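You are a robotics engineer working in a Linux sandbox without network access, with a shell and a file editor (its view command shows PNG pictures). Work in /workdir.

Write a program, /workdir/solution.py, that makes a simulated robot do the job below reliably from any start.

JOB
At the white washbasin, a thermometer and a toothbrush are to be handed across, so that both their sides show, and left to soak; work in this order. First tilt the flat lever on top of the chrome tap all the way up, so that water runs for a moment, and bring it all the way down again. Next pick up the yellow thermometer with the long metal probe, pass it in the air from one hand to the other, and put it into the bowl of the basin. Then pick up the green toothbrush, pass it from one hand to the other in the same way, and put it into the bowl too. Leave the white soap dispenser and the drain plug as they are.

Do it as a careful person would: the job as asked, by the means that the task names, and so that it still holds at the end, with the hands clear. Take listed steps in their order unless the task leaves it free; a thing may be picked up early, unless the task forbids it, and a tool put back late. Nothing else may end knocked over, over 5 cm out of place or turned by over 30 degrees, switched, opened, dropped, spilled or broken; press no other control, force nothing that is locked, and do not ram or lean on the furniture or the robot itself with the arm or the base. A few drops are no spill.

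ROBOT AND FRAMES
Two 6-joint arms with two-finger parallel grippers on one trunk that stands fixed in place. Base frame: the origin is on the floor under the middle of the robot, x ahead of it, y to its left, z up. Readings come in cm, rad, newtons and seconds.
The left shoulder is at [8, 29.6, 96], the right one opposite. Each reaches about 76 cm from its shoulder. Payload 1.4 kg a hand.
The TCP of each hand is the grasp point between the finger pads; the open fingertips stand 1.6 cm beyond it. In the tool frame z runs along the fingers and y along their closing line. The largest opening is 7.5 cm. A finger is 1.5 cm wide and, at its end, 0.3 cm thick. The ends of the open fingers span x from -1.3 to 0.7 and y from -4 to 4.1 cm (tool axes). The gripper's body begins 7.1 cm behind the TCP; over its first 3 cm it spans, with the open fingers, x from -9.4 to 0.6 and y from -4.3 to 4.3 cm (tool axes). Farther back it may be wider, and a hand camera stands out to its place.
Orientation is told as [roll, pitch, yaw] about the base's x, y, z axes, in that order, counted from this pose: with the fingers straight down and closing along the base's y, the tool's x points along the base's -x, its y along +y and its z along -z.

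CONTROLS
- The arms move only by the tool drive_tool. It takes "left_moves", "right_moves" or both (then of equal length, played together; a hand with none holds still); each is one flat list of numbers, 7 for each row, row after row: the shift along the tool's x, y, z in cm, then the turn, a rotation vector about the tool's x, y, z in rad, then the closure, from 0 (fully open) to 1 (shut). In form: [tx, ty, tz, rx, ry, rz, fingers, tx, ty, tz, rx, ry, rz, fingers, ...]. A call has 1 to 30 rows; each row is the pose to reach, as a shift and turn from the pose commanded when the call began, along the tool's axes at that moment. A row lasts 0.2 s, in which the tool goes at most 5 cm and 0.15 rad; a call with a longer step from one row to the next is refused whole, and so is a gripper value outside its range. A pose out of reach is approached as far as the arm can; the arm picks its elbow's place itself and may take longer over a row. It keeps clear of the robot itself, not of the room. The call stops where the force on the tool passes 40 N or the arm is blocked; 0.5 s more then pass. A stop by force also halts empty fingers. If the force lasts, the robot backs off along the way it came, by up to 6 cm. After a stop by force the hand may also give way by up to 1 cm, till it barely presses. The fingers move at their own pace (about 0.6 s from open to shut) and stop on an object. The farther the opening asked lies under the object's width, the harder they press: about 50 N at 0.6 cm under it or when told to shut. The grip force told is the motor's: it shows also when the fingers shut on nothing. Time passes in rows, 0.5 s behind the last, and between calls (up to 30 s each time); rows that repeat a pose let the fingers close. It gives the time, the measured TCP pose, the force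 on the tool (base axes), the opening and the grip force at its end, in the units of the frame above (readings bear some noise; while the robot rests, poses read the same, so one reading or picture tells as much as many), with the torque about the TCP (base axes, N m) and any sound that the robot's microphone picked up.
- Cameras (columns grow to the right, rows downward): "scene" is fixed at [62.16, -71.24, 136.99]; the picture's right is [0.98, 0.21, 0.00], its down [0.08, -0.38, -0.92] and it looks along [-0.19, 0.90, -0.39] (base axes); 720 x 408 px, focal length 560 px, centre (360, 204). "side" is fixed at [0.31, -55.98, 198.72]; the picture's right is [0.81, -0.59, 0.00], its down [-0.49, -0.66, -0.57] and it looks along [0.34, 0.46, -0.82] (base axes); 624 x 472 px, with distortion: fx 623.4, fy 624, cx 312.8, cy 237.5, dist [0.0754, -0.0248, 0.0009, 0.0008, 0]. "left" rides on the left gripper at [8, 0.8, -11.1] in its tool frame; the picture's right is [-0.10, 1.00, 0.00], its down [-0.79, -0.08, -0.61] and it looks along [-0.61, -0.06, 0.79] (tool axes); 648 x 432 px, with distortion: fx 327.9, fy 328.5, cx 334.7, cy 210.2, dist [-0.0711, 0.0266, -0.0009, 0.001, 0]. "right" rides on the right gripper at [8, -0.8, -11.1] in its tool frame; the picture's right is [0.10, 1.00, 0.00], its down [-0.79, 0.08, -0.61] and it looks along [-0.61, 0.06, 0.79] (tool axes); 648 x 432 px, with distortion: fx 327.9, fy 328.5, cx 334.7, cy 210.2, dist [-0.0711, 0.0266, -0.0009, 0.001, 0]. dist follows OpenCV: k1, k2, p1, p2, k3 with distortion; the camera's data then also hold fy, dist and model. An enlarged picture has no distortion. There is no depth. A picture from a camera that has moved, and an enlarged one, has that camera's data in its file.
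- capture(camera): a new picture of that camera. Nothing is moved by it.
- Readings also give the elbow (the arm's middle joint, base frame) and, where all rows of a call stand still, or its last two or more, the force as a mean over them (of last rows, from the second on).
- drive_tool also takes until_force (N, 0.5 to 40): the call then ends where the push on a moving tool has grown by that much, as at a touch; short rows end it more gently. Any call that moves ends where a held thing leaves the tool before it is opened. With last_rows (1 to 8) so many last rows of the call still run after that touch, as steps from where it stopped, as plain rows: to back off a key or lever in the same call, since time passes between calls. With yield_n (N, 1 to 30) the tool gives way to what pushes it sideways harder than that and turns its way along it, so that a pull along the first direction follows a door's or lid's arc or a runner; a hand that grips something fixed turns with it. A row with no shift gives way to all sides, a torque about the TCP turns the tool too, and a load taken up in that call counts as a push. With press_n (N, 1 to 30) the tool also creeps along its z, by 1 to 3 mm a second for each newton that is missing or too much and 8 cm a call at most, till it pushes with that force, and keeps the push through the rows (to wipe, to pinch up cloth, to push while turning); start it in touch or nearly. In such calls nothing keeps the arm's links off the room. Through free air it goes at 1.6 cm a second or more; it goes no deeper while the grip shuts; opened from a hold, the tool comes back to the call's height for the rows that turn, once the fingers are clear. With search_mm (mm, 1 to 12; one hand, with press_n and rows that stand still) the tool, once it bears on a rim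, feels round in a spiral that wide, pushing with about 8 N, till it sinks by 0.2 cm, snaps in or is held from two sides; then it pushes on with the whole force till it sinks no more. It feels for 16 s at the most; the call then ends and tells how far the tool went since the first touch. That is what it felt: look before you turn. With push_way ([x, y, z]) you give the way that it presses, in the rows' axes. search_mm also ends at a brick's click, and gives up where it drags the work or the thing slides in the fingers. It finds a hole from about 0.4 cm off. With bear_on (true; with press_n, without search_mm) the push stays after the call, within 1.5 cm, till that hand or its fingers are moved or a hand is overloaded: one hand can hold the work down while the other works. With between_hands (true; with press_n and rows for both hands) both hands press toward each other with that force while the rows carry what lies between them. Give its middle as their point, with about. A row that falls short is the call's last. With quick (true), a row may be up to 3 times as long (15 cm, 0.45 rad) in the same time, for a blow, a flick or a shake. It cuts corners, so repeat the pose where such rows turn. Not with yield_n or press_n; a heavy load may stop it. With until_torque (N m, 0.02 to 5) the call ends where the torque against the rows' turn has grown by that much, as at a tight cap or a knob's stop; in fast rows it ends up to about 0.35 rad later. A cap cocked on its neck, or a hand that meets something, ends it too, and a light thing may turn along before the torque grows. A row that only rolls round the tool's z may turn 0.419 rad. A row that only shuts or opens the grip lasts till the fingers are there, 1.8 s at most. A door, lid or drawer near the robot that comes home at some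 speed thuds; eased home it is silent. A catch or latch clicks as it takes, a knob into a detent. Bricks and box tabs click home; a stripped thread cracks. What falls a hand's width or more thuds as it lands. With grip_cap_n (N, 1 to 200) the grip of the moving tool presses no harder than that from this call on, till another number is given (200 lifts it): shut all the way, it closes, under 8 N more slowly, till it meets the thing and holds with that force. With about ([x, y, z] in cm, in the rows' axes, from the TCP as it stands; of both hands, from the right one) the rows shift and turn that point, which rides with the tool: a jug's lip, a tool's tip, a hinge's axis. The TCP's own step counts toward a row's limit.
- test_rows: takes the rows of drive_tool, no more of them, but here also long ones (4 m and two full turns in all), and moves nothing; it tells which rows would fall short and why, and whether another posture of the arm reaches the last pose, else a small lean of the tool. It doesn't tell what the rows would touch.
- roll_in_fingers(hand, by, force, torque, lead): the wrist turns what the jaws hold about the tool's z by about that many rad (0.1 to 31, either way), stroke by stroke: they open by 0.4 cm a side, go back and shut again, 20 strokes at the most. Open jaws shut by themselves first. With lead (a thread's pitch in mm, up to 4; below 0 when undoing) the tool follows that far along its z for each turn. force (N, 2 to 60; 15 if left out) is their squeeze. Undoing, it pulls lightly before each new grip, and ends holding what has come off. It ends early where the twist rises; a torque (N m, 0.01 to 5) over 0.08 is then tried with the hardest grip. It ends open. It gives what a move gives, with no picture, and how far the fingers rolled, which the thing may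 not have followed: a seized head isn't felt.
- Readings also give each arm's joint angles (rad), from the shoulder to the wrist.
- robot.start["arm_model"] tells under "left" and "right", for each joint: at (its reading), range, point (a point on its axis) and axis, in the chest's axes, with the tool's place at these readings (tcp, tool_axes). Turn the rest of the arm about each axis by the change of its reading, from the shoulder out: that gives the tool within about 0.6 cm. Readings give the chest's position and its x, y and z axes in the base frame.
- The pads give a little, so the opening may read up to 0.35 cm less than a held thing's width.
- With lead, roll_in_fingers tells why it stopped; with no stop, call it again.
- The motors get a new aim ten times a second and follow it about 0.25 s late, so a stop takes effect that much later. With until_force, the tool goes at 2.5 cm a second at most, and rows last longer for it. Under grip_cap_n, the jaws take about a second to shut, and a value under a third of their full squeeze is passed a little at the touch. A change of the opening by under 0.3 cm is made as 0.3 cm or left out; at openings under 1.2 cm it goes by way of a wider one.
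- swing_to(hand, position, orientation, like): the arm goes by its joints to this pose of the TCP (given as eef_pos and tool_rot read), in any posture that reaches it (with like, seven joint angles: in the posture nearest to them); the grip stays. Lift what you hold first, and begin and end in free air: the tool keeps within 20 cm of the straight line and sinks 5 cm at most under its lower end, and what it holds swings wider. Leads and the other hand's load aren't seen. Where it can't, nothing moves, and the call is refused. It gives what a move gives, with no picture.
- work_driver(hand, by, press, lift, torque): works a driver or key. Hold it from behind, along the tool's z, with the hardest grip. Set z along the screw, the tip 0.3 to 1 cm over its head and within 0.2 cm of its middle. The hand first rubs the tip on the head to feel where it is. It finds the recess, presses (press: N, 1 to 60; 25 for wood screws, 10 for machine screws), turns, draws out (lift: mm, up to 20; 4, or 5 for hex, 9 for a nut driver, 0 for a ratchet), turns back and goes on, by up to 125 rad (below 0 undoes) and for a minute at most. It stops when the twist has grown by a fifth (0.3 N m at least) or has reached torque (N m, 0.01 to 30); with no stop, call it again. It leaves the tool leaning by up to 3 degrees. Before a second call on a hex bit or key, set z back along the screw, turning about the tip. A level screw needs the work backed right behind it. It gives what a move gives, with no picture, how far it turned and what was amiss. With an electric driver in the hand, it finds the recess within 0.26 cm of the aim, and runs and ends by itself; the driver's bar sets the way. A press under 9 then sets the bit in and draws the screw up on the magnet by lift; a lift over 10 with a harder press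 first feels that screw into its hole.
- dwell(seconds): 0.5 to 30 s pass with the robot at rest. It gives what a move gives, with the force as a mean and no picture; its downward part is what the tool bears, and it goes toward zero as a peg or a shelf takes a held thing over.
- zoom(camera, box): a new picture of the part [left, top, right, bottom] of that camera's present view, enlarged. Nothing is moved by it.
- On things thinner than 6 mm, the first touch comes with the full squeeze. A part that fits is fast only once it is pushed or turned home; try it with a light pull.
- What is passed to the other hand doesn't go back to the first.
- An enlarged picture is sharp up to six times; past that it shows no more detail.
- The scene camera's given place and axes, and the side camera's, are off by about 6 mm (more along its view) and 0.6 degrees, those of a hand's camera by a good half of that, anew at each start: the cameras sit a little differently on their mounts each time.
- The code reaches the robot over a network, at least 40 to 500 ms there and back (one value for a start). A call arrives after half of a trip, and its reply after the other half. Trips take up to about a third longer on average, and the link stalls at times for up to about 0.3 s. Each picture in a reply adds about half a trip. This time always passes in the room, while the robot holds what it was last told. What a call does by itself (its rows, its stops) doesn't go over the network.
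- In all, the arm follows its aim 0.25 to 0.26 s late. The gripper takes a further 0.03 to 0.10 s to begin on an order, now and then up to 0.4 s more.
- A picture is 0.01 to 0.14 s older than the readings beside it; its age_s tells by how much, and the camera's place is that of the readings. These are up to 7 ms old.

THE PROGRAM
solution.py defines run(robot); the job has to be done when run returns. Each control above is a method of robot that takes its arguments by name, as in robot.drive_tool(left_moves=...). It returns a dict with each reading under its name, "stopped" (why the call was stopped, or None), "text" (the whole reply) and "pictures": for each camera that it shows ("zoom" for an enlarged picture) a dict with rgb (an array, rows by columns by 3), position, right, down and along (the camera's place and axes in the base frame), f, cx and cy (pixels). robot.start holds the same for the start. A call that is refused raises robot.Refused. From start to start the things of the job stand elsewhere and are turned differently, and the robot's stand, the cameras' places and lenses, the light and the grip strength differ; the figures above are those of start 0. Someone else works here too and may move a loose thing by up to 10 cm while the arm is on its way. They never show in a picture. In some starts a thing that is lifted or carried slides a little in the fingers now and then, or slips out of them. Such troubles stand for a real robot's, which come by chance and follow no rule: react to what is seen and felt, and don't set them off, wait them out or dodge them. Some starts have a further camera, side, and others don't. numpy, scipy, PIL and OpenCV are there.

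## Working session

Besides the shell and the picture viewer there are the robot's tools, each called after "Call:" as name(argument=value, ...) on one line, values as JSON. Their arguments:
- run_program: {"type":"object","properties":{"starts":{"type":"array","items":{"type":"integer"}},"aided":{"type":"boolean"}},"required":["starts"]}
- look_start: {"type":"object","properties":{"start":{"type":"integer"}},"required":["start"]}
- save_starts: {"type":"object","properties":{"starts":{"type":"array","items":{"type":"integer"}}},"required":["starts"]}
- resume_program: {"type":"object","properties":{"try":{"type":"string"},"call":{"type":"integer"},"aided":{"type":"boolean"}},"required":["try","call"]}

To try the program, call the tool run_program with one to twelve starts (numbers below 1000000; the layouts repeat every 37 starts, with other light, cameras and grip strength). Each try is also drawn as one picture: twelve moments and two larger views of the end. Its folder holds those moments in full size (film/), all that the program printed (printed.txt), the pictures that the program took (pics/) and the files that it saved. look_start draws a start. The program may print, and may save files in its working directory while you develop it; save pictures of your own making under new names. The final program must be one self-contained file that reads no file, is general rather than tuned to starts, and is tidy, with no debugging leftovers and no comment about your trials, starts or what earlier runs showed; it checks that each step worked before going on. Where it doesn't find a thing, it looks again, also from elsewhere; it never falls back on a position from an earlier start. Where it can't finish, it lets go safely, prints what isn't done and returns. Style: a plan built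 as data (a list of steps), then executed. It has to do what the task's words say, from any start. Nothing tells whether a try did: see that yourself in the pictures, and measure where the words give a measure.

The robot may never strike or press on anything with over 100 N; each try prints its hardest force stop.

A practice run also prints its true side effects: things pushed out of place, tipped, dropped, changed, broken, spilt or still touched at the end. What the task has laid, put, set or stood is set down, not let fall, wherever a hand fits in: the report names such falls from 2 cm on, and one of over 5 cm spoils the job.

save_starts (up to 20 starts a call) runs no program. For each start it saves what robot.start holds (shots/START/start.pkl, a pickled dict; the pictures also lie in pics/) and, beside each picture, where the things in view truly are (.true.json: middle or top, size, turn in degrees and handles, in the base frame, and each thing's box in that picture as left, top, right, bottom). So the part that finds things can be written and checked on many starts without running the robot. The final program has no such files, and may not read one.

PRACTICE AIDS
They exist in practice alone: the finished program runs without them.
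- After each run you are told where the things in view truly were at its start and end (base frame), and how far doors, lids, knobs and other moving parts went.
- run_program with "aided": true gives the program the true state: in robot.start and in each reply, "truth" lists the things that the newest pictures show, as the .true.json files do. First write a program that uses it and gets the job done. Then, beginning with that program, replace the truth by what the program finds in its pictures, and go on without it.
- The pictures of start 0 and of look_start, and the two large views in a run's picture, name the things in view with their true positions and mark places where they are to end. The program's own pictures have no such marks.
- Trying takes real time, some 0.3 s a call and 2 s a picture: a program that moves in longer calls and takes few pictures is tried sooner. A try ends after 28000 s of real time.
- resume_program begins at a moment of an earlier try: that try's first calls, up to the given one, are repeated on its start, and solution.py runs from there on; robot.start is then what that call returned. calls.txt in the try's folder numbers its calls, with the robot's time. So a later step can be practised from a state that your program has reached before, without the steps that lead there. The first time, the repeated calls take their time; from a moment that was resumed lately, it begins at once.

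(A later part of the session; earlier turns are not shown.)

```bash
cd /workdir && cat src/d_view.py src/e_locate.py
```

```text
# ---------------------------------------------------------------- pictures

class View:
    """A hand camera's picture without its distortion. Its `camera` is the pose that points are given against."""

    def __init__(self, picture):
        self.focal = np.array([picture["f"], picture.get("fy", picture["f"])])
        self.centre = np.array([picture["cx"], picture["cy"]])
        matrix = np.r_[np.c_[np.diag(self.focal), self.centre], [Z]]
        self.rgb = cv2.undistort(np.ascontiguousarray(picture["rgb"], np.uint8), matrix, np.array(picture.get("dist", np.zeros(5))))
        self.light = np.log(self.rgb.mean(2, dtype=np.float32) + 8)
        self.camera = pose(picture["position"], axes_from(picture["along"], picture["right"]))
        self.hidden, self.patches = np.zeros(self.light.shape, bool), {}

    def tints(self):
        """Hue, saturation and value, with the picture's pale parts taken as white."""
        colours = blur(self.rgb.astype(np.float32), 1.0)
        plain = colours[~self.hidden]
        plain = plain[np.ptp(plain, axis=1) < 0.2 * plain.max(1)]
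        colours /= np.median(plain, axis=0) if len(plain) > 1000 else colours.mean() + 1
        return cv2.split(cv2.cvtColor(colours, cv2.COLOR_RGB2HSV))

    def edges(self):
        """For each pixel, how plainly it lies on an edge, times the cosine and sine of twice that edge's angle."""
        sharp = blur(self.light, 1.0) - blur(self.light, 4.0)
        slope = (cv2.Sobel(sharp, cv2.CV_32F, 1, 0) + 1j * cv2.Sobel(sharp, cv2.CV_32F, 0, 1)) / 8
        floor = max(0.006, 2 * np.median(np.abs(slope[~self.hidden])))
        return np.where(self.hidden, 0, slope ** 2 / (np.abs(slope) ** 2 + floor ** 2))

    def pixels(self, points, camera=None):
        local = carry(inv(self.camera if camera is None else camera), points)
        return self.centre + self.focal * local[..., :2] / np.maximum(local[..., 2:], 0.5)

    def rays(self, pixels):
        """Unit vectors in the camera's own axes."""
        flat = (np.asarray(pixels, float) - self.centre) / self.focal
        rays = np.concatenate([flat, np.ones_like(flat[..., :1])], -1)
        return rays / np.linalg.norm(rays, axis=-1, keepdims=True)

    def on_level(self, pixels, height):
        rays = self.rays(pixels) @ self.camera[:3, :3].T
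        return self.camera[:3, 3] + rays * (height - self.camera[2, 3]) / np.minimum(rays[..., 2:], -0.02)

    def shows(self, pixels, border=3):
        size = np.array(self.light.shape[::-1])
        inside = ((pixels >= border) & (pixels < size - border)).all(-1)
        return inside & (sample(self.hidden, pixels, 0) == 0)

    def hide_hulls(self, hulls, camera, margin):
        mask = np.zeros(self.light.shape, np.uint8)
        for points in hulls:
            cv2.fillConvexPoly(mask, cv2.convexHull(np.clip(self.pixels(points, camera), -4000, 4000).round().astype(np.int32)), 1)
        self.hidden |= cv2.dilate(mask, cv2.getStructuringElement(cv2.MORPH_ELLIPSE, (2 * margin + 1,) * 2)) > 0


def sample(image, pixels, order=1):
    pixels = np.asarray(pixels, float)
    return ndimage.map_coordinates(image, [pixels[..., 1], pixels[..., 0]], order=order, mode="nearest")


def blur(image, sigma):
    return cv2.GaussianBlur(image, (0, 0), sigma)


def dark_lines(view):
    """Thin, straight, dark lines on a plain ground: the pixels along each, in their order."""
    smooth = blur(view.light, 1.6)
    xx, yy, xy = (cv2.Sobel(smooth, cv2.CV_32F, *order) / 4 for order in ((2, 0), (0, 2), (1, 1)))
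    curve = (xx + yy) / 2 + np.hypot((xx - yy) / 2, xy)
    rows, columns = np.nonzero((curve > 0.006) & ~view.hidden)
    points = np.c_[columns, rows].astype(float)
    angle = np.arctan2(2 * xy[rows, columns], (xx - yy)[rows, columns]) / 2
    normals = np.c_[np.cos(angle), np.sin(angle)]
    before, middle, after = (sample(curve, points + k * normals) for k in (-1, 0, 1))
    sides = np.array([sample(smooth, points + k * normals) for k in (-9, -6, 6, 9)])
    depth = sides.min(0) - smooth[rows, columns]
    keep = (middle >= before) & (middle > after) & (depth > 0.04) & (np.ptp(sides, axis=0) < np.maximum(0.16, depth))
    points += normals * ((before - after) / (2 * (before - 2 * middle + after) - 1e-9))[:, None]
    points, normals, lines = points[keep], normals[keep], []

    def members(point, normal, width):
        """Indices of the points that lie in unbroken runs along a line."""
        on = np.flatnonzero((np.abs((points - point) @ normal) < width) & (np.abs(normals @ normal) > 0.95))
        along = points[on] @ [normal[1], -normal[0]]
        runs = np.r_[0, np.cumsum(np.diff(np.sort(along)) > 6)][:len(on)]
        return on[np.argsort(along)][np.bincount(runs)[runs] >= 9]

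    while len(points) > 25 and len(lines) < 14:
        on = max((members(points[i], normals[i], 2.0) for i in range(0, len(points), 1 + len(points) // 100)), key=len)
        if len(on) < 15:
            break
        used = on
        for width in (4.0, 3.0, 2.0, 1.5):
            if len(on) >= 15:
                *way, x, y = cv2.fitLine(points[on].astype(np.float32), cv2.DIST_HUBER, 0, 0.01, 0.01).ravel()
                on = members([x, y], np.array([-way[1], way[0]]), width)
        if len(on) >= 25:
            lines.append([x, y] + np.outer((points[on] - [x, y]) @ way, way))
        points, normals = (np.delete(each, np.r_[used, on], axis=0) for each in (points, normals))
    return lines


def match_outline(field, pixels, ways):
    """For each shift of an outline (pixels from its middle, and its direction at each), how well edges follow it."""
    half = int(np.abs(pixels).max()) + 2
    kernel = np.zeros((2 * half + 1,) * 2, complex)
    turn = (ways[:, 1] - 1j * ways[:, 0]) ** 2
    low = np.floor(pixels).astype(int)
    for corner in itertools.product((0, 1), repeat=2):
        weight = np.prod(1 - np.abs(pixels - low - corner), axis=1)
        np.add.at(kernel, tuple((low + corner + half).T[::-1]), weight * turn)
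    kernel /= np.abs(turn).sum()
    return sum(cv2.filter2D(part(field).astype(np.float32), -1, part(kernel).astype(np.float32), borderType=cv2.BORDER_CONSTANT)
               for part in (np.real, np.imag))


def peaks(score, count, least):
    """The highest peaks of a map: (pixel, height) for each."""
    rows, columns = np.nonzero(((score == cv2.dilate(score, np.ones((9, 9)))) & (score > least))[1:-1, 1:-1])
    found = []
    for row, column in sorted(zip(rows + 1, columns + 1), key=lambda at: -score[at])[:count]:
        lines = score[row, column - 1:column + 2], score[row - 1:row + 2, column]
        offset = [(a - c) / (2 * (a - 2 * b + c) - 1e-9) for a, b, c in lines]
        found.append((np.add([column, row], offset), score[row, column]))
    return found


def fingertips(view, expected, inner):
    """The pixels of both fingertips, sought near where they are expected; None unless both stand clear."""
    smooth, tips = blur(view.light, 0.8), []
    for tip, within in zip(expected, inner):
        left, top = np.round(tip).astype(int) - 26
        patch = smooth[max(top, 0):top + 70, max(left, 0):left + 53]
        if patch.shape != (70, 53):
            return None
        dark, pale = np.median(sample(smooth, within)), np.median(patch[:8])
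        labels = ndimage.label(patch < np.log((np.exp(dark) + np.exp(pale)) / 2))[0]
        rows, columns = np.nonzero(labels == np.bincount(labels[-1], minlength=2)[1:].argmax() + 1)
        if pale - dark < 0.35 or len(rows) < 100 or rows.min() < 4:
            return None
        apex = rows < rows.min() + 4
        if np.ptp(columns[apex]) > 14 or (rows < rows.min() + 20).sum() > 400:
            return None
        tips.append([left + columns[apex].mean(), top + rows.min()])
    return np.array(tips)


# ---------------------------------------------------------------- a camera's pose from the basin's landmarks

class Rings:
    """A round landmark: circles (radius, height) on one axis. The first hides those below it."""

    def __init__(self, place, axis, circles, least, sureness):
        self.frame, self.circles, self.least, self.sureness = pose(place, axes_from(axis, Y)), circles, least, sureness
        self.place = self.frame[:3, 3]

    def outline(self, view, camera):
        eye, angles = carry(inv(self.frame), camera[:3, 3]), np.linspace(0, 2 * np.pi, 73)
        pixels, ways = [], []
        for radius, height in self.circles:
            ring = np.c_[radius * np.cos(angles), radius * np.sin(angles), np.full(73, height)]
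            crossing = ring + (eye - ring) * -height / (eye[2] - height)
            shown = (height >= 0) | (np.linalg.norm(crossing[1:], axis=1) > self.circles[0][0])
            curve = view.pixels(carry(self.frame, ring), camera)
            steps = np.diff(curve, axis=0)
            pixels.append((curve[1:] - steps / 2)[shown])
            ways.append((steps / (np.linalg.norm(steps, axis=1, keepdims=True) + 1e-9) ** 0.5)[shown])
        return np.concatenate(pixels) - view.pixels(self.place, camera), np.concatenate(ways)

    def find(self, view, camera, scales):
        """Where this landmark may be in the picture."""
        local = carry(inv(camera), self.place)
        if local[2] < max(8, 0.5 * np.linalg.norm(local)):
            return []
        pixels, ways = self.outline(view, camera)
        return peaks(np.max([match_outline(view.edges, scale * pixels, ways) for scale in scales], axis=0), 4, self.least)

    def merit(self, view, camera, seen):
        return 4 + 25 * (seen[1] - self.least)

    def miss(self, view, camera, seen):
        return view.pixels(self.place, camera) - seen[0]

    def noise(self, view, camera, seen):
        return np.full(2, np.hypot(0.7, view.focal[0] * self.sureness / np.linalg.norm(self.place - camera[:3, 3])))


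class Seam:
    """A straight dark line on the wall."""

    def __init__(self, start, end, sureness):
        self.ends, self.sureness = np.array([start, end], float), sureness

    def find(self, view, camera, scales):
        """An upright joint doesn't show at a grazing angle."""
        towards = unit((self.ends[0] - camera[:3, 3]) * [1, 1, 0])
        return [] if self.ends[0, 1] == self.ends[1, 1] and towards[0] < 0.38 else view.lines

    def merit(self, view, camera, seen):
        """Pixels of the line that lie along this seam speak for it, those beyond its ends against it."""
        start, end = carry(inv(camera), self.ends)
        rays = view.rays(seen)
        across = np.cross(rays, unit(np.cross(start, end)))
        shares = across @ start / (across @ (start - end))
        within = (np.abs(shares - 0.5) < 0.53) & (np.sum(rays * (start + np.outer(shares, end - start)), axis=1) > 0)
        return 3.5 * np.log(max(within.sum(), 1) / 12) - 0.08 * np.sum(~within)

    def miss(self, view, camera, seen):
        return view.focal[0] * view.rays(seen[[0, -1]]) @ unit(np.cross(*carry(inv(camera), self.ends)))

    def noise(self, view, camera, seen):
        way = unit(self.ends[1] - self.ends[0])
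        distance = np.linalg.norm(np.cross(self.ends[0] - camera[:3, 3], way))
        slant = np.linalg.norm(np.cross(view.rays(seen[[0, -1]]) @ camera[:3, :3].T, way), axis=1)
        return np.hypot(0.8, view.focal[0] * self.sureness * slant / distance)


LANDMARKS = [
    Rings(PLUG, Z, [(PLUG_RADIUS, 0), (1.9, 0.7), (2.9, -1.95)], 0.36, 0.1),
    Rings([-6.28, -0.04, 82.27], [-0.8, 0, 0.6], [(1.5, 0)], 0.62, 0.08),
    Seam([WALL, -90, 91.11], [WALL, 90, 91.11], 0.05),
    Seam([WALL - 0.3, -29, 86.29], [WALL - 0.3, 29, 86.29], 0.18),
    Seam([WALL, -30.83, 60], [WALL, -30.83, 123], 0.08),
    Seam([WALL, 28.91, 60], [WALL, 28.91, 123], 0.06),
    Seam([WALL, -90, 120.48], [WALL, 90, 120.48], 0.15),
    Seam([WALL, -31, 124.95], [WALL, 31, 124.95], 0.35),
]


def slopes(function, count, step=1e-4):
    """A function's value at zero and its derivatives there."""
    value = function(np.zeros(count))
    return value, np.transpose([(function(step * e) - value) / step for e in np.eye(count)])


def pair_misses(view, camera, pairs):
    return np.concatenate([mark.miss(view, camera, seen) / noise for mark, seen, noise in pairs])


def pair_up(view, guess, spread, sightings):
    """The likeliest pairing of landmarks and sightings, for a guess of the camera's pose and its covariance.

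    Gives the camera's twist from the guess, that twist's covariance, the pairs and how much speaks for them.
    """
    stiffness = np.linalg.inv(spread)

    def misses(six, pairs):
        return pair_misses(view, guess @ twist(six), pairs)

    def settle(six, pairs):
        for _ in range(5):
            miss, slope = slopes(lambda nudge: misses(six + nudge, pairs), 6)
            information = stiffness + slope.T @ slope
            step = np.linalg.solve(information, slope.T @ miss + stiffness @ six)
            six = six - step
            if step @ information @ step < 1:
                break
        covariance = np.linalg.inv(information)
        cost = np.sum(misses(six, pairs) ** 2) + six @ stiffness @ six + np.linalg.slogdet(information @ spread)[1]
        merit = sum(mark.merit(view, guess @ twist(six), seen) + 3 - np.log(noise).sum() for mark, seen, noise in pairs)
        return six, covariance, pairs, merit - cost / 2

    beam = [(np.zeros(6), spread, [], 0.0)]
    for mark, options in zip(LANDMARKS, sightings):
        for six, covariance, pairs, _ in list(beam):
            camera, nudged = guess @ twist(six), [guess @ twist(six + 1e-4 * e) for e in np.eye(6)]
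            for seen in options:
                miss, noise = mark.miss(view, camera, seen), mark.noise(view, camera, seen)
                if np.abs(miss).max() < 260 and not any(seen is other for _, other, _ in pairs):
                    slope = np.transpose([mark.miss(view, near, seen) - miss for near in nudged]) / 1e-4
                    if miss @ np.linalg.solve(slope @ covariance @ slope.T + np.diag(noise ** 2), miss) < 20:
                        beam.append(settle(six, pairs + [(mark, seen, noise)]))
        beam = sorted(beam, key=lambda entry: -entry[3])[:6]
    return beam[0]


def match_landmarks(view, guess, spread):
    view.lines, camera = dark_lines(view), guess
    for scales in ((0.8, 0.89, 1, 1.12, 1.25), (0.96, 1, 1.04)):
        best = pair_up(view, guess, spread, [mark.find(view, camera, scales) for mark in LANDMARKS])
        camera = guess @ twist(best[0])
    return best
```

```bash
cd /workdir && cat src/f_hand.py
```

```text
# ---------------------------------------------------------------- the two hands

EMPTY = 0.35  # under this opening the shut fingers hold nothing
NO_PUSH = np.zeros(3)


class Setback(Exception):
    """A step didn't work, or a thing has slipped out of the fingers."""


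def connect(start, end, free, stray):
    """A way of free straight legs between two sets of joint readings, by trees that grow from both; None if they don't meet."""
    if free(start, end):
        return [start, end]
    trees, chance = ([[start]], [[end]]), np.random.default_rng(0)
    for turn in range(600):
        own, far = trees[turn % 2], trees[1 - turn % 2]
        aim = start + chance.uniform(-0.1, 1.1) * (end - start) + chance.normal(0, [0.15, 0.2, 0.2, 0.4, 0.4, 0.5])
        branch = min(own, key=lambda way: np.linalg.norm(way[-1] - aim))
        if chance.random() < 0.5:
            aim = stray(branch[-1], chance.normal(0, 4, 3))
        else:
            aim = branch[-1] + (aim - branch[-1]) * min(1, chance.uniform(0.1, 0.6) / np.linalg.norm(aim - branch[-1]))
        if aim is not None and free(branch[-1], aim):
            own.append(branch + [aim])
            other = min(far, key=lambda way: np.linalg.norm(way[-1] - aim))
            if free(aim, other[-1]):
                way = own[-1] + other[::-1]
                return way[::-1] if turn % 2 else way
    return None


def straighten(way, free):
    """The way with its corners cut, as far as that is free."""
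    for _ in range(2 * (len(way) > 2)):
        points, way = [q for a, b in zip(way, way[1:]) for q in np.linspace(a, b, 3, endpoint=False)] + way[-1:], way[:1]
        at = 0
        while at < len(points) - 1:
            at = next((far for far in range(len(points) - 1, at + 1, -1) if free(points[at], points[far])), at + 1)
            way.append(points[at])
    return way


class Bearings:
    """A Kalman filter for where the basin stands and how far each arm's readings are off.

    Its state: the basin's x, y and turn; then for each hand six joint offsets, a twist of the tool and a shift of the camera.
    """
    BASIN_SPREAD = [7, 7, 9 * DEG]
    HAND_SPREAD = np.r_[np.array([0.5, 1.3, 1.3, 2.1, 1.3, 2.0]) * DEG, [0.25] * 3, [1.2 * DEG] * 3, [0.27] * 3]

    def __init__(self):
        self.state = np.r_[BASIN_AHEAD, np.zeros(30)]
        self.spread = np.diag(np.r_[self.BASIN_SPREAD, self.HAND_SPREAD, self.HAND_SPREAD] ** 2)
        self.found = False

    @staticmethod
    def basin(state):
        return pose([*state[:2], 0], rot(state[2] * Z))

    def learn(self, misses, gate=np.inf):
        """Take in a measurement, given as its misses (in standard deviations) for a state. Refuse it if it is too unlikely."""
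        state = self.state
        for _ in range(3):
            miss, slope = slopes(lambda nudge: misses(state + nudge), len(state))
            miss = miss + slope @ (self.state - state)
            scatter = slope @ self.spread @ slope.T + np.eye(len(miss))
            gain = np.linalg.solve(scatter, slope @ self.spread).T
            state = self.state - gain @ miss
        if miss @ np.linalg.solve(scatter, miss) > gate:
            return False
        self.state, self.spread = state, self.spread - gain @ scatter @ gain.T
        return True

    def loosen(self, first, by):
        """Let a hand's tool twist be less sure, as after a change of posture by so many radians."""
        part = np.arange(first + 6, first + 12)
        self.spread[part, part] += by * np.repeat([0.2, 0.35 * DEG], 3) ** 2


class Hand:
    """One arm with its gripper and camera. Poses are the true ones, in the basin's frame."""
    FRICTION = np.array([3.5, 10.5, 6.5, 7.5, 5.0, 4.5]) / 1000  # rad by which each joint trails its command
    STIFFNESS = np.array([8000, 8000, 8000, 1000, 1000, 1000])  # N cm for each rad
    APEX = np.array([[0.55, -0.22, 1.52], [0.55, 0.22, 1.52]])

    def __init__(self, cell, name):
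        start = cell.robot.start
        self.cell, self.name, self.bearings = cell, name, cell.bearings
        self.side, self.first = (1, 3) if name == "left" else (-1, 18)
        self.chain = Chain(start["arm_model"][name], pose(start["chest position"], np.transpose(start["chest axes"])))
        self.read(start)
        self.aim, self.q_seen, self.lead, self.opening, self.load = self.q, self.q, np.zeros(6), FULL_OPENING, None
        self.mount = inv(self.chain.forward(self.q)) @ View(start["pictures"][name]).camera
        tcp = self.chain.forward(self.q)[:3, 3]
        self.bearings.learn(lambda state: (carry(self.bearings.basin(state), self.tool(state=state)[:3, 3]) - tcp) / 0.8)

    def read(self, reply):
        self.q = np.array(reply[self.name + "_joint angles"])[Chain.USED]
        self.width, self.squeeze = reply[self.name + "_grip_width"], reply[self.name + "_grip_force"]
        self.force = np.array(reply[self.name + "_contact_force"])

    def errors(self, state=None):
        """The basin's pose, the joint offsets, the tool's twist and the camera's mount."""
        state = self.bearings.state if state is None else state
        own = state[self.first:self.first + 15]
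        return self.bearings.basin(state), own[:6], twist(own[6:12]), shifted(self.mount, own[12:])

    def tool(self, q=None, state=None):
        basin, offsets, bend, _ = self.errors(state)
        return inv(basin) @ self.chain.forward((self.q if q is None else q) + offsets) @ bend

    def camera(self, state=None):
        return self.tool(state=state) @ self.errors(state)[3]

    def awkwardness(self, q):
        """A cost that grows as the joints near their limits."""
        return lack(self.chain.leeway(q), 0.35)

    def solve(self, goal):
        basin, offsets, bend, _ = self.errors()
        return self.chain.inverse(basin @ goal @ inv(bend), offsets)

    def balls(self, q=None, opening=None):
        """The arm, the gripper and what it holds."""
        q = self.q if q is None else q
        hand = gripper_balls(round(self.width if opening is None else opening, 1), self.side)
        hand = hand if self.load is None else np.r_[hand, self.load.balls(self.load.grip)]
        return np.r_[carry_balls(self.tool(q), hand), self.links(q)]

    def links(self, q):
        basin, offsets, _, _ = self.errors()
        return carry_balls(inv(basin), self.chain.balls(q + offsets))

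    # ------------------------------------------------------------ moving

    def strain(self, q, force):
        """How far the joints' commands must lie beyond these readings for the tool to push with a force."""
        return (self.errors()[0][:3, :3] @ force) @ self.chain.jacobian(q)[1][:3] / self.STIFFNESS

    def drive(self, path, opening=None, push=None, rest=1):
        """Run through joint readings, a row for each. Tells whether the robot ran them all.

        With a push (N), the tool ends up pressing that hard on what it meets. Without, what the command is off by stays.
        """
        self.opening = self.opening if opening is None else opening
        closure = float(np.clip(1 - self.opening / FULL_OPENING, 0, 1))
        extra, last, aims = self.aim - self.q - self.lead, self.q, [self.aim]
        path = list(path)
        for index in itertools.count():
            q = path[min(index, len(path) - 1)]
            self.lead = np.clip(self.lead + 3 * (q - last), -self.FRICTION, self.FRICTION)
            lacking = np.zeros(6) if push is None else self.strain(q, push) - extra
            size = apart(self.chain.forward(q), self.chain.forward(q + lacking))
            share = 1 / max(1, size[0] / 1.0, size[1] / 0.025)
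            extra, last = extra + share * lacking, q
            aims += self.rows(aims[-1], q + self.lead + extra, 4.7, 0.14)
            if index >= len(path) - 1 and share == 1:
                break
        aims = aims[1:] + aims[-1:] * rest
        for first in range(0, len(aims), 30):
            origin, part = inv(self.chain.forward(self.aim)), aims[first:first + 30]
            rows = [float(number) for aim in part for number in (*untwist(origin @ self.chain.forward(aim)), closure)]
            reply = self.cell.call("drive_tool", **{self.name + "_moves": rows})
            stopped = reply["stopped"] or "out of reach" in reply["text"]
            self.aim, self.lead = (self.q, np.zeros(6)) if stopped else (part[-1], self.lead)
            self.feel_load()
            if stopped:
                return False
        return True

    def feel_load(self):
        if self.load is not None and self.width < EMPTY:
            raise Setback(f"the {self.release().name} slipped out of the fingers")

    def hold(self, thing, frame):
        """Note that the fingers hold the thing, which has this pose."""
        grip = inv(self.tool()) @ frame
        along = unit(grip[:3, 0] * [1, 0, 1])
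        self.load, thing.holder, thing.pose = thing, self, None
        thing.grip = pose(grip[:3, 3] * [1, 0, 1], axes_from(np.cross(along, np.sign(grip[1, 1]) * Y), along))

    def release(self):
        thing, self.load = self.load, None
        thing.holder = None
        return thing

    def rows(self, start, end, step, turn=0.1):
        """Joint readings on a straight line between two, so close that each makes a row."""
        for count in itertools.count(max(1, int(np.abs(end - start).max() / (1.2 * turn)))):
            path = np.linspace(start, end, count + 1)
            poses = [self.chain.forward(q) for q in path]
            if (np.array([apart(a, b) for a, b in zip(poses, poses[1:])]).max(0) < [step, turn]).all():
                return list(path[1:])

    def slide(self, goal, step=1.5, **options):
        """Go straight to a pose close by, or as far as the arm can. Tells whether it went all the way."""
        start, path, q = self.tool(), [self.q], None
        distance, angle = apart(start, goal)
        for share in np.linspace(0, 1, 2 + int(max(distance / step, angle / 0.09)))[1:]:
            q = self.solve(between(start, goal, share))
            if q is not None:
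                path += self.rows(path[-1], q, 3.0)
        return len(path) > 1 and self.drive(path[1:], **options) and q is not None

    def settle(self, goal, within=0.2, tries=3, **options):
        """Slide to a pose, and again while the joints' friction leaves the tool off it."""
        for _ in range(tries):
            if not self.slide(goal, **options):
                return False
            distance, angle = apart(self.tool(), goal)
            if distance < within and angle < 0.1 * within:
                break
        return True

    def set_opening(self, opening, **options):
        return self.drive([self.q], opening, rest=3, **options)

    def route(self, end, margin):
        """Joint readings to pass through on a free way to the end, or None. A held thing stays low over the basin."""
        others = self.cell.obstacles(self)
        ends = [(self.tool(q)[:3, 3], self.cell.gaps(self.balls(q), others)) for q in (self.q, end)]

        def clear(q):
            place = self.tool(q)[:3, 3]
            needed = np.min([np.minimum(margin, gaps - 0.35 + 0.15 * max(0, np.linalg.norm(place - at) - 7)) for at, gaps in ends], axis=0)
            astray = self.load is not None and box_distance(place, *CARRY_ZONE) > max(0, *(box_distance(at, *CARRY_ZONE) + 0.5 for at, _ in ends))
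            return not astray and (self.cell.gaps(self.balls(q), others) > needed).all()

        def free(start, stop):
            allowed = self.chain.leeway(stop).min() > 0.05
            return allowed and all(map(clear, np.linspace(stop, start, 1 + int(np.abs(stop - start).max() / 0.025), endpoint=False)))

        way = connect(self.q, end, free, lambda q, by: self.solve(shifted(self.tool(q), by)))
        return None if way is None else straighten(way, free)

    def travel(self, goal, opening=None, margin=2.0, step=3.0):
        """Go to a pose, clear of the room and the other arm, and slowly where they are near. Tells whether the hand got there.

        The fingers close on the way, but they open only at its end.
        """
        end, opening = self.solve(goal), self.opening if opening is None else opening
        way = None if end is None else self.route(end, margin) or self.route(end, 1.2) or self.route(end, 0.6)
        if way is None:
            return False
        others, path = self.cell.obstacles(self), [self.q]
        for corner in way[1:]:
            for q in self.rows(path[-1], corner, step):
                path += self.rows(path[-1], q, np.clip(self.cell.room(self.balls(q), others).min(), 1.0, 1.1 * step))
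            path[-1:] = [corner + share * (path[-2] - corner) for share in (0.4, 0.1, 0)]
        arrived = self.drive(path[1:], min(opening, self.opening), push=NO_PUSH)
        return arrived and (opening == self.opening or self.set_opening(opening))

    # ------------------------------------------------------------ looking

    def look(self, at_basin=True):
        """Take a picture, and learn from it where the camera sits on the hand and where the hand is."""
        view = View(self.cell.call("capture", camera=self.name)["pictures"][self.name])
        if self.load is None:
            self.find_fingers(view)
        view.hide_hulls(gripper_hulls(self.width), self.errors()[3], 7)
        if at_basin:
            self.find_landmarks(view)
        view.camera = self.camera()
        view.hide_hulls([PLUG_CAP], view.camera, 6)
        return view

    def find_landmarks(self, view):
        self.bearings.loosen(self.first, 0.2 + np.linalg.norm(self.q - self.q_seen))
        self.q_seen, guess = self.q, self.camera()
        _, slope = slopes(lambda nudge: untwist(inv(guess) @ self.camera(self.bearings.state + nudge)), len(self.bearings.state))
        _, _, pairs, merit = match_landmarks(view, guess, slope @ self.bearings.spread @ slope.T)
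        with_rings = any(isinstance(mark, Rings) for mark, _, _ in pairs)
        if (merit > (8 if with_rings else 25)) if self.bearings.found else (len(pairs) >= 4 and merit > 25):
            self.bearings.learn(lambda state: pair_misses(view, self.camera(state), pairs))
            self.bearings.found = True

    def find_fingers(self, view):
        apexes = self.APEX + np.outer([-1, 1], Y) * self.width / 2
        mount = self.errors()[3]
        tips = fingertips(view, view.pixels(apexes, mount), [view.pixels(apex - np.outer([3, 3.5, 4], Z), mount) for apex in apexes])
        if tips is not None:
            self.bearings.learn(lambda state: (view.pixels(apexes, self.errors(state)[3]) - tips).ravel() / 1.5, gate=14)


class Cell:
    """The robot at the basin, and what it knows of the things there."""

    def __init__(self, robot):
        self.robot, self.bearings, self.things, self.lever = robot, Bearings(), the_things(), 0.0
        self.left, self.right = Hand(self, "left"), Hand(self, "right")

    def call(self, control, **arguments):
        reply = getattr(self.robot, control)(**arguments)
        if "left_joint angles" in reply:
            self.left.read(reply)
            self.right.read(reply)
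        return reply

    def other(self, hand):
        return self.right if hand is self.left else self.left

    def lying(self, but=None):
        """The balls of the things that are known to lie somewhere, and one on the floor so that there always is one."""
        return np.concatenate([np.zeros((1, 4)), *(thing.balls(thing.pose) for thing in self.things.values()
                                                   if thing is not but and thing.pose is not None)])

    def obstacles(self, hand, but=None):
        return np.r_[self.other(hand).balls(), self.lying(but)]

    @staticmethod
    def gaps(balls, others):
        """How far each ball keeps from the room, from the basin and from the other balls."""
        return np.array([room_distance(balls[:, :3]) - balls[:, 3], basin_distance(balls[:, :3]) - balls[:, 3], ball_gaps(balls, others)])

    @staticmethod
    def room(balls, others):
        return Cell.gaps(balls, others).min(1)
```

```bash
cd /workdir && cat src/g_things.py src/h_tap.py
```

```text
# ---------------------------------------------------------------- the things

class Thing:
    """A coloured handle with a thin tail. Its frame lies in the handle's middle, with x towards the tail."""
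    ON_DECK = np.array([3, 2, 0.15, 3 * DEG, 1.5 * DEG, 0.5])  # how far a guess may be off, along and about the thing's axes
    IN_BOWL = np.array([3, 2, 0.6, 15 * DEG, 8 * DEG, 0.5])
    IN_HAND = np.array([1.5, 0.15, 0.4, 12 * DEG, 10 * DEG, 3 * DEG])
    OFFERED = np.array([1.0, 0.8, 0.7, 1.5 * DEG, 6 * DEG, 6 * DEG])

    def __init__(self, name, colours, half, rounding, tail, spared):
        self.name, self.colours = name, colours  # each colour: lowest hue, highest hue, least saturation
        self.half, self.rounding, self.tail = np.array(half), rounding, tail  # the handle's half sizes; the tail's length and radius
        self.spared = np.array([spared])  # a ball round the part that mustn't be pressed: the button, the bristles
        self.pose, self.tail_votes = None, 0.0  # while it lies
        self.holder, self.grip = None, None  # while it is held: by which hand, and its pose in that hand's tool frame
        self.taker = None  # the hand that it has been passed to
        self.missed = []  # tool poses with which it wasn't got

    def balls(self, frame):
        length, width, height = self.half
        sides = [rod([height - length, y, 0], [length - height, y, 0], height, 9) for y in np.array([-1, 1]) * max(width - height, 0)]
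        return carry_balls(frame, np.concatenate([*sides, rod([length, 0, 0], [length + self.tail[0], 0, 0], self.tail[1], 9)]))

    def resting(self, middle, way):
        """The pose in which the thing comes to lie with its handle's middle over this place and its tail along this way."""
        way, pitches = unit(way * [1, 1, 0]), np.linspace(-0.6, 0.6, 61)
        balls = self.balls(np.eye(4))
        axes = np.outer(np.cos(pitches), way) + np.outer(np.sin(pitches), Z)
        points = middle * [1, 1, 0] + balls[:, :1] * axes[:, None] + balls[:, 1:2] * np.cross(Z, way)
        heights = (surface_height(points) + balls[:, 3] - points[..., 2]).max(1)
        best = np.argmin(heights + np.sin(pitches))
        return pose([*middle[:2], heights[best]], axes_from(np.cross(axes[best], np.cross(Z, way)), axes[best]))

    def outlines(self, view):
        """The outlines of the patches that have the handle's colour, the largest first."""
        if self.name not in view.patches:
            hue, saturation, value = view.tints
            found = []
            for low, high, least in self.colours:
                tinted = (hue > low) & (hue < high) & (value > 0.12)
                core = ndimage.binary_opening(tinted & (saturation > least), np.ones((3, 3)))
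                mask = (ndimage.binary_dilation(core, iterations=3) & tinted & (saturation > 0.66 * least)).astype(np.uint8)
                found += cv2.findContours(mask, cv2.RETR_EXTERNAL, cv2.CHAIN_APPROX_NONE)[0]
            found = sorted(found, key=cv2.contourArea, reverse=True)[:30]
            view.patches[self.name] = [outline[:, 0].astype(float) for outline in found if cv2.contourArea(outline) > 40]
        return view.patches[self.name]

    def grazing(self, frame, view, pixels):
        """By how much the rays through these pixels pass outside the handle (below 0: through it)."""
        camera = inv(frame) @ view.camera
        rays, eye = view.rays(pixels) @ camera[:3, :3].T, camera[:3, 3]
        nearest = -(rays[:, 1:] @ eye[1:]) / np.maximum((rays[:, 1:] ** 2).sum(1), 1e-3)
        points = eye + rays[:, None] * (np.maximum(nearest, 3)[:, None] + np.linspace(-2.5, 2.5, 41))[..., None]
        return box_distance(points, self.rounding - self.half, self.half - self.rounding).min(1) - self.rounding

    def sight(self, view, frame, within):
        """The patches about the handle at this pose: the view, their free outer pixels and their hull. None if too few."""
        gaps = [np.percentile(self.grazing(frame, view, outline[::3]), [35, 90]) for outline in self.outlines(view)]
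        close = [outline for outline, gap in zip(self.outlines(view), gaps) if gap[0] < within and gap[1] < 3.5 * within]
        if not close:
            return None
        pixels = np.concatenate(close)
        hull = cv2.convexHull(pixels.astype(np.float32))
        pixels = pixels[view.shows(pixels) & (depth_inside(hull, pixels) < 2)]
        return (view, pixels[::1 + len(pixels) // 160], hull) if len(pixels) >= 30 else None

    def fit(self, guess, slack, views):
        """The pose near a guess that these views show, and how well they bear it out (up to 1). None if they don't."""
        def gaps(change):
            return np.concatenate([self.grazing(guess @ twist(change[:6]), view, pixels) for view, pixels, _ in sights]) - change[6]

        def misses(change):
            gap = gaps(change) / scale
            soft = np.where(gap < 0, -np.sqrt(np.log1p(gap ** 2)), np.sqrt(4 * np.log1p(gap ** 2 / 4)))
            return np.r_[soft * np.sqrt(30 * len(sights) / len(soft)), change / slack]

        change, slack = np.zeros(7), np.r_[slack, 0.04]  # a twist, and by how much the outline seems swollen
        for within, scale in ((1.2, 0.6), (0.5, 0.2), (0.3, 0.08)):
            sights = list(filter(None, (self.sight(view, guess @ twist(change[:6]), within) for view in views)))
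            if not sights:
                return None
            change = least_squares(misses, change, lambda at: slopes(lambda by: misses(at + by), 7)[1], x_scale=slack, max_nfev=12).x
        frame, covered = guess @ twist(change[:6]), []
        for view, _, hull in sights:
            spine = view.pixels(carry(frame, np.outer(np.linspace(-0.92, 0.92, 24), X) * self.half[0]))
            covered += list(depth_inside(hull, spine[view.shows(spine)]) > -2)
        explained = np.mean(np.abs(gaps(change)) < 0.17)
        if explained < 0.7 or sum(covered) < max(6, 0.65 * len(covered)) or np.abs(change / slack).max() > 5:
            return None
        return frame, explained * np.mean(covered) * (0.7 + 0.3 * min(1, sum(covered) / 24))

    def tail_vote(self, view, frame):
        """How much more plainly edges run on from the handle's +x end than from its -x end."""
        signs = []
        for way in (1, -1):
            steps = np.outer(way * (self.half[0] + np.linspace(0.8, self.tail[0] - 0.5, 30)), X)
            run = complex(*np.diff(view.pixels(carry(frame, steps[[0, 3]])), axis=0)[0])
            along = blur((view.edges * -np.conj(run / abs(run)) ** 2).real.astype(np.float32), 0.7)
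            pixels = np.array([view.pixels(carry(frame, steps + np.outer(y + lean * np.linspace(0, 1, 30), Y)))
                               for y in np.linspace(-1, 1, 9) * (self.tail[1] + 0.15) for lean in (-0.3, 0, 0.3)])
            shown = view.shows(pixels).all(0)
            signs.append(sample(along, pixels)[:, shown].mean(1).max() if shown.sum() > 6 else np.nan)
        return np.subtract(*np.nan_to_num(signs, nan=0.35)) * (0.5 if np.isnan(signs).any() else 1)

    def blue_vote(self, view, frame):
        """How much more blue (in cm2) is seen where the button or the bristles belong than at the other end."""
        hue, saturation, _ = view.tints
        rays = view.rays(np.argwhere((np.abs(hue - 213) < 18) & (saturation > 0.25) & ~view.hidden)[:, ::-1])
        places = [carry(inv(view.camera) @ each, self.spared[0, :3]) for each in (frame, frame @ TURNED)]
        areas = [np.sum(np.linalg.norm(np.cross(rays, at), axis=1) < 1.7) * (at @ at) / np.prod(view.focal) for at in places]
        return np.clip(np.subtract(*areas), -1, 1)

    def oriented(self, frame, vote):
        """The pose, or the pose turned end for end, as the votes so far have it."""
        votes = self.tail_votes + vote
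        self.tail_votes = abs(votes)
        return frame @ TURNED if votes < 0 else frame

    def fit_lying(self, middle, way, view):
        guess = self.resting(middle, way)
        return self.fit(guess, self.ON_DECK if guess[2, 3] > DECK else self.IN_BOWL, [view])

    def search(self, view):
        """Fits to the patches of the handle's colour. A patch may be a part only, so it is tried as either end of the handle."""
        patches = [(outline[::2], on_basin(view, outline[::2], self.half[2])) for outline in self.outlines(view)]
        for points in [points for outline, points in patches if len(points) > 0.7 * len(outline)][:5]:
            middle = points.mean(0)
            way = np.linalg.svd((points - middle) * [1, 1, 0], full_matrices=False)[2][0]
            along = (points - middle) @ way
            for shift in {round(along.min() + self.half[0]), round(along.max() - self.half[0])}:
                for sign in (1,) if middle[2] > DECK else (1, -1):
                    yield self.fit_lying(middle + shift * way, sign * way, view)

    def spot(self, view):
        """Learn from a view where the thing lies. Tells whether the view shows it."""
        known = self.pose
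        fit = None if known is None else self.fit_lying(known[:3, 3], known[:3, 0], view)
        if fit is None or fit[1] < 0.7:
            fit = max(filter(None, [fit, *self.search(view)]), key=lambda each: each[1], default=None)
        if fit is None or fit[1] < 0.6:
            return False
        frame = fit[0]
        if known is not None and frame[:3, 0] @ known[:3, 0] < 0:
            frame = frame @ TURNED
        if known is None or apart(frame, known)[0] > 1.5:
            self.tail_votes = 0.0 if known is None else min(self.tail_votes, 0.25)
        self.pose = self.oriented(frame, self.tail_vote(view, frame) + self.blue_vote(view, frame))
        return True


TURNED = pose(axes=rot(np.pi * Z))


def depth_inside(hull, pixels):
    return np.array([cv2.pointPolygonTest(hull, (float(x), float(y)), True) for x, y in pixels])


def on_basin(view, pixels, lift):
    """Where those of the rays through these pixels that meet the basin come within the lift of its surface."""
    heights = np.linspace(min(DECK, view.camera[2, 3] - 3), DECK - BOWL_DEPTH, 60)
    tracks = np.stack([view.on_level(pixels, height + lift) for height in heights], 1)
    points = tracks[np.arange(len(tracks)), np.argmax(tracks[..., 2] - lift < surface_height(tracks) + 0.1, axis=1)]
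    return points[((tracks[:, 0, :2] > RIM_LOW - 1) & (tracks[:, 0, :2] < RIM_HIGH + 1)).all(1)]


def the_things():
    things = [Thing("thermometer", [(44, 72, 0.3), (34, 72, 0.42)], (4.28, 1.3, 0.68), 0.58, (10.2, 0.2), (-2.9, 0, 0, 1.8)),
              Thing("toothbrush", [(85, 155, 0.25)], (6.24, 0.52, 0.58), 0.46, (5.6, 0.5), (10.5, 0, 0, 1.2))]
    return {thing.name: thing for thing in things}


# ---------------------------------------------------------------- looking round

def leaning(place, pitch, turn=0.0, roll=0.0):
    """A tool pose. Unturned, the camera is on the near side and the fingers are pitched from straight down to the wall."""
    return pose(place, rot(-roll * DEG * Y) @ rot(turn * DEG * Z) @ axes_from([np.sin(pitch * DEG), 0, -np.cos(pitch * DEG)], -X))


LOOKOUTS = {  # a hand waits at its first one
    "right": [leaning([-33, 0, 106], 38), leaning([-30, 7, 102], 15, -10), leaning([-30, -3, 98], 20, 15), leaning([-38, 6, 106], 40, -20)],
    "left": [leaning([-9, 35, 96], 18, -90, 5), leaning([-5, 22, 96.5], 30, -90, 13), leaning([-19, 24, 97], 22, -90),
             leaning([-30, 24, 98], 20, -90)]}


def survey(hand, view=None):
    """Look, and note where the things lie. Gives those that were seen."""
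    view = view or hand.look()
    lying = [thing for thing in hand.cell.things.values() if thing.holder is None]
    return [thing for thing in lying if hand.bearings.found and thing.spot(view)]


def stand_by(hand):
    """Take an empty hand out of the way."""
    goal = LOOKOUTS[hand.name][0]
    return apart(hand.tool(), goal)[0] < 3 or any(hand.travel(each, FULL_OPENING) for each in (goal, shifted(goal, [-4, 0, -2])))


def find_basin(cell):
    hand = cell.right
    hand.slide(shifted(hand.tool(), 8 * Z), step=3)
    for lookout in [LOOKOUTS["right"][i] for i in (0, 3, 1, 0)]:
        if hand.travel(lookout):
            survey(hand)
        if cell.bearings.found:
            return
    raise Setback("the basin wasn't found")


def look_for(cell, thing):
    """Look from one place after another till the thing is seen."""
    for lookouts in zip(LOOKOUTS["right"], LOOKOUTS["left"]):
        for hand, lookout in zip((cell.right, cell.left), lookouts):
            stand_by(cell.other(hand))
            if hand.travel(lookout, FULL_OPENING) and thing in survey(hand):
                return
    raise Setback(f"the {thing.name} wasn't found")


# ---------------------------------------------------------------- the tap

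FORK_OPENING = 2.4
FORK_AXES = axes_from([np.cos(15 * DEG), 0, -np.sin(15 * DEG)], -Y)


def fork_pose(angle, way=0):
    """Where the fingers, one over the lever's end and one under it, hold it at this angle when pushing up (1) or down (-1)."""
    return pose(LEVER_PIVOT + rot(angle * Y) @ (LEVER_TIP - LEVER_PIVOT + 0.7 * X + 0.7 * way * Z), FORK_AXES)


def lever_angle(hand, way):
    """The lever's angle, as the finger that pushes it tells."""
    tool = hand.tool()
    pad = carry(tool, np.outer(np.linspace(-4, FINGER_TIP, 29), Z) - way * np.sign(tool[2, 1]) * hand.width / 2 * Y) - LEVER_PIVOT
    radii = np.hypot(pad[:, 0], pad[:, 2])
    angles = np.arctan2(pad[:, 2], -pad[:, 0]) - np.arcsin((LEVER_TIP[2] - LEVER_PIVOT[2] - 0.3 * way) / radii)
    on_lever = radii <= max(np.linalg.norm(LEVER_TIP - LEVER_PIVOT), radii.min())
    return way * (way * angles[on_lever]).max()


def fork_lever(cell):
    """Put the right hand's fingers round the lever's end."""
    hand, goal = cell.right, fork_pose(cell.lever)
    for _ in range(3):
        if hand.travel(backed(goal, 7), FORK_OPENING):
            hand.look()
            hand.settle(backed(goal, 3.5))
            if hand.slide(goal) and apart(hand.tool(), goal)[0] < 0.9:
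                return
            hand.slide(backed(goal, 7), push=NO_PUSH)
    raise Setback("the fingers didn't get round the lever")


def swing_lever(cell, direction):
    """Push the lever up or down, harder each time, till it stands at its stop and gives no more."""
    hand, way = cell.right, {"up": 1, "down": -1}[direction]
    end = LEVER_TRAVEL if way > 0 else 0.0
    angle = lever_angle(hand, way)
    for stroke, force in enumerate((3, 4.5, 5.5, 6, 6.5, 6.5, 6.5)):
        aim = angle + np.clip(end - angle, -(9 - force) * 4.5 * DEG, (9 - force) * 4.5 * DEG)
        ran = hand.slide(fork_pose(aim, way), step=0.6, push=way * force * rot(aim * Y) @ Z)
        before, angle = angle, lever_angle(hand, way)
        if way * (angle - end) > 10 * DEG:
            raise Setback("the fingers came off the lever")
        cell.lever = np.clip(angle if ran else before, 0, LEVER_TRAVEL)
        if abs(cell.lever - end) < max(3, stroke) * DEG and (abs(angle - before) < 1.3 * DEG or not ran):
            cell.lever = end
            hand.slide(fork_pose(end, way), push=NO_PUSH)
            return
    raise Setback(f"the lever didn't go all the way {direction}")


def let_run(cell, seconds):
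    cell.call("dwell", seconds=seconds)


def leave_lever(cell):
    if not cell.right.slide(backed(fork_pose(cell.lever, -1), 8), push=NO_PUSH):
        raise Setback("the hand didn't come clear of the lever")
```

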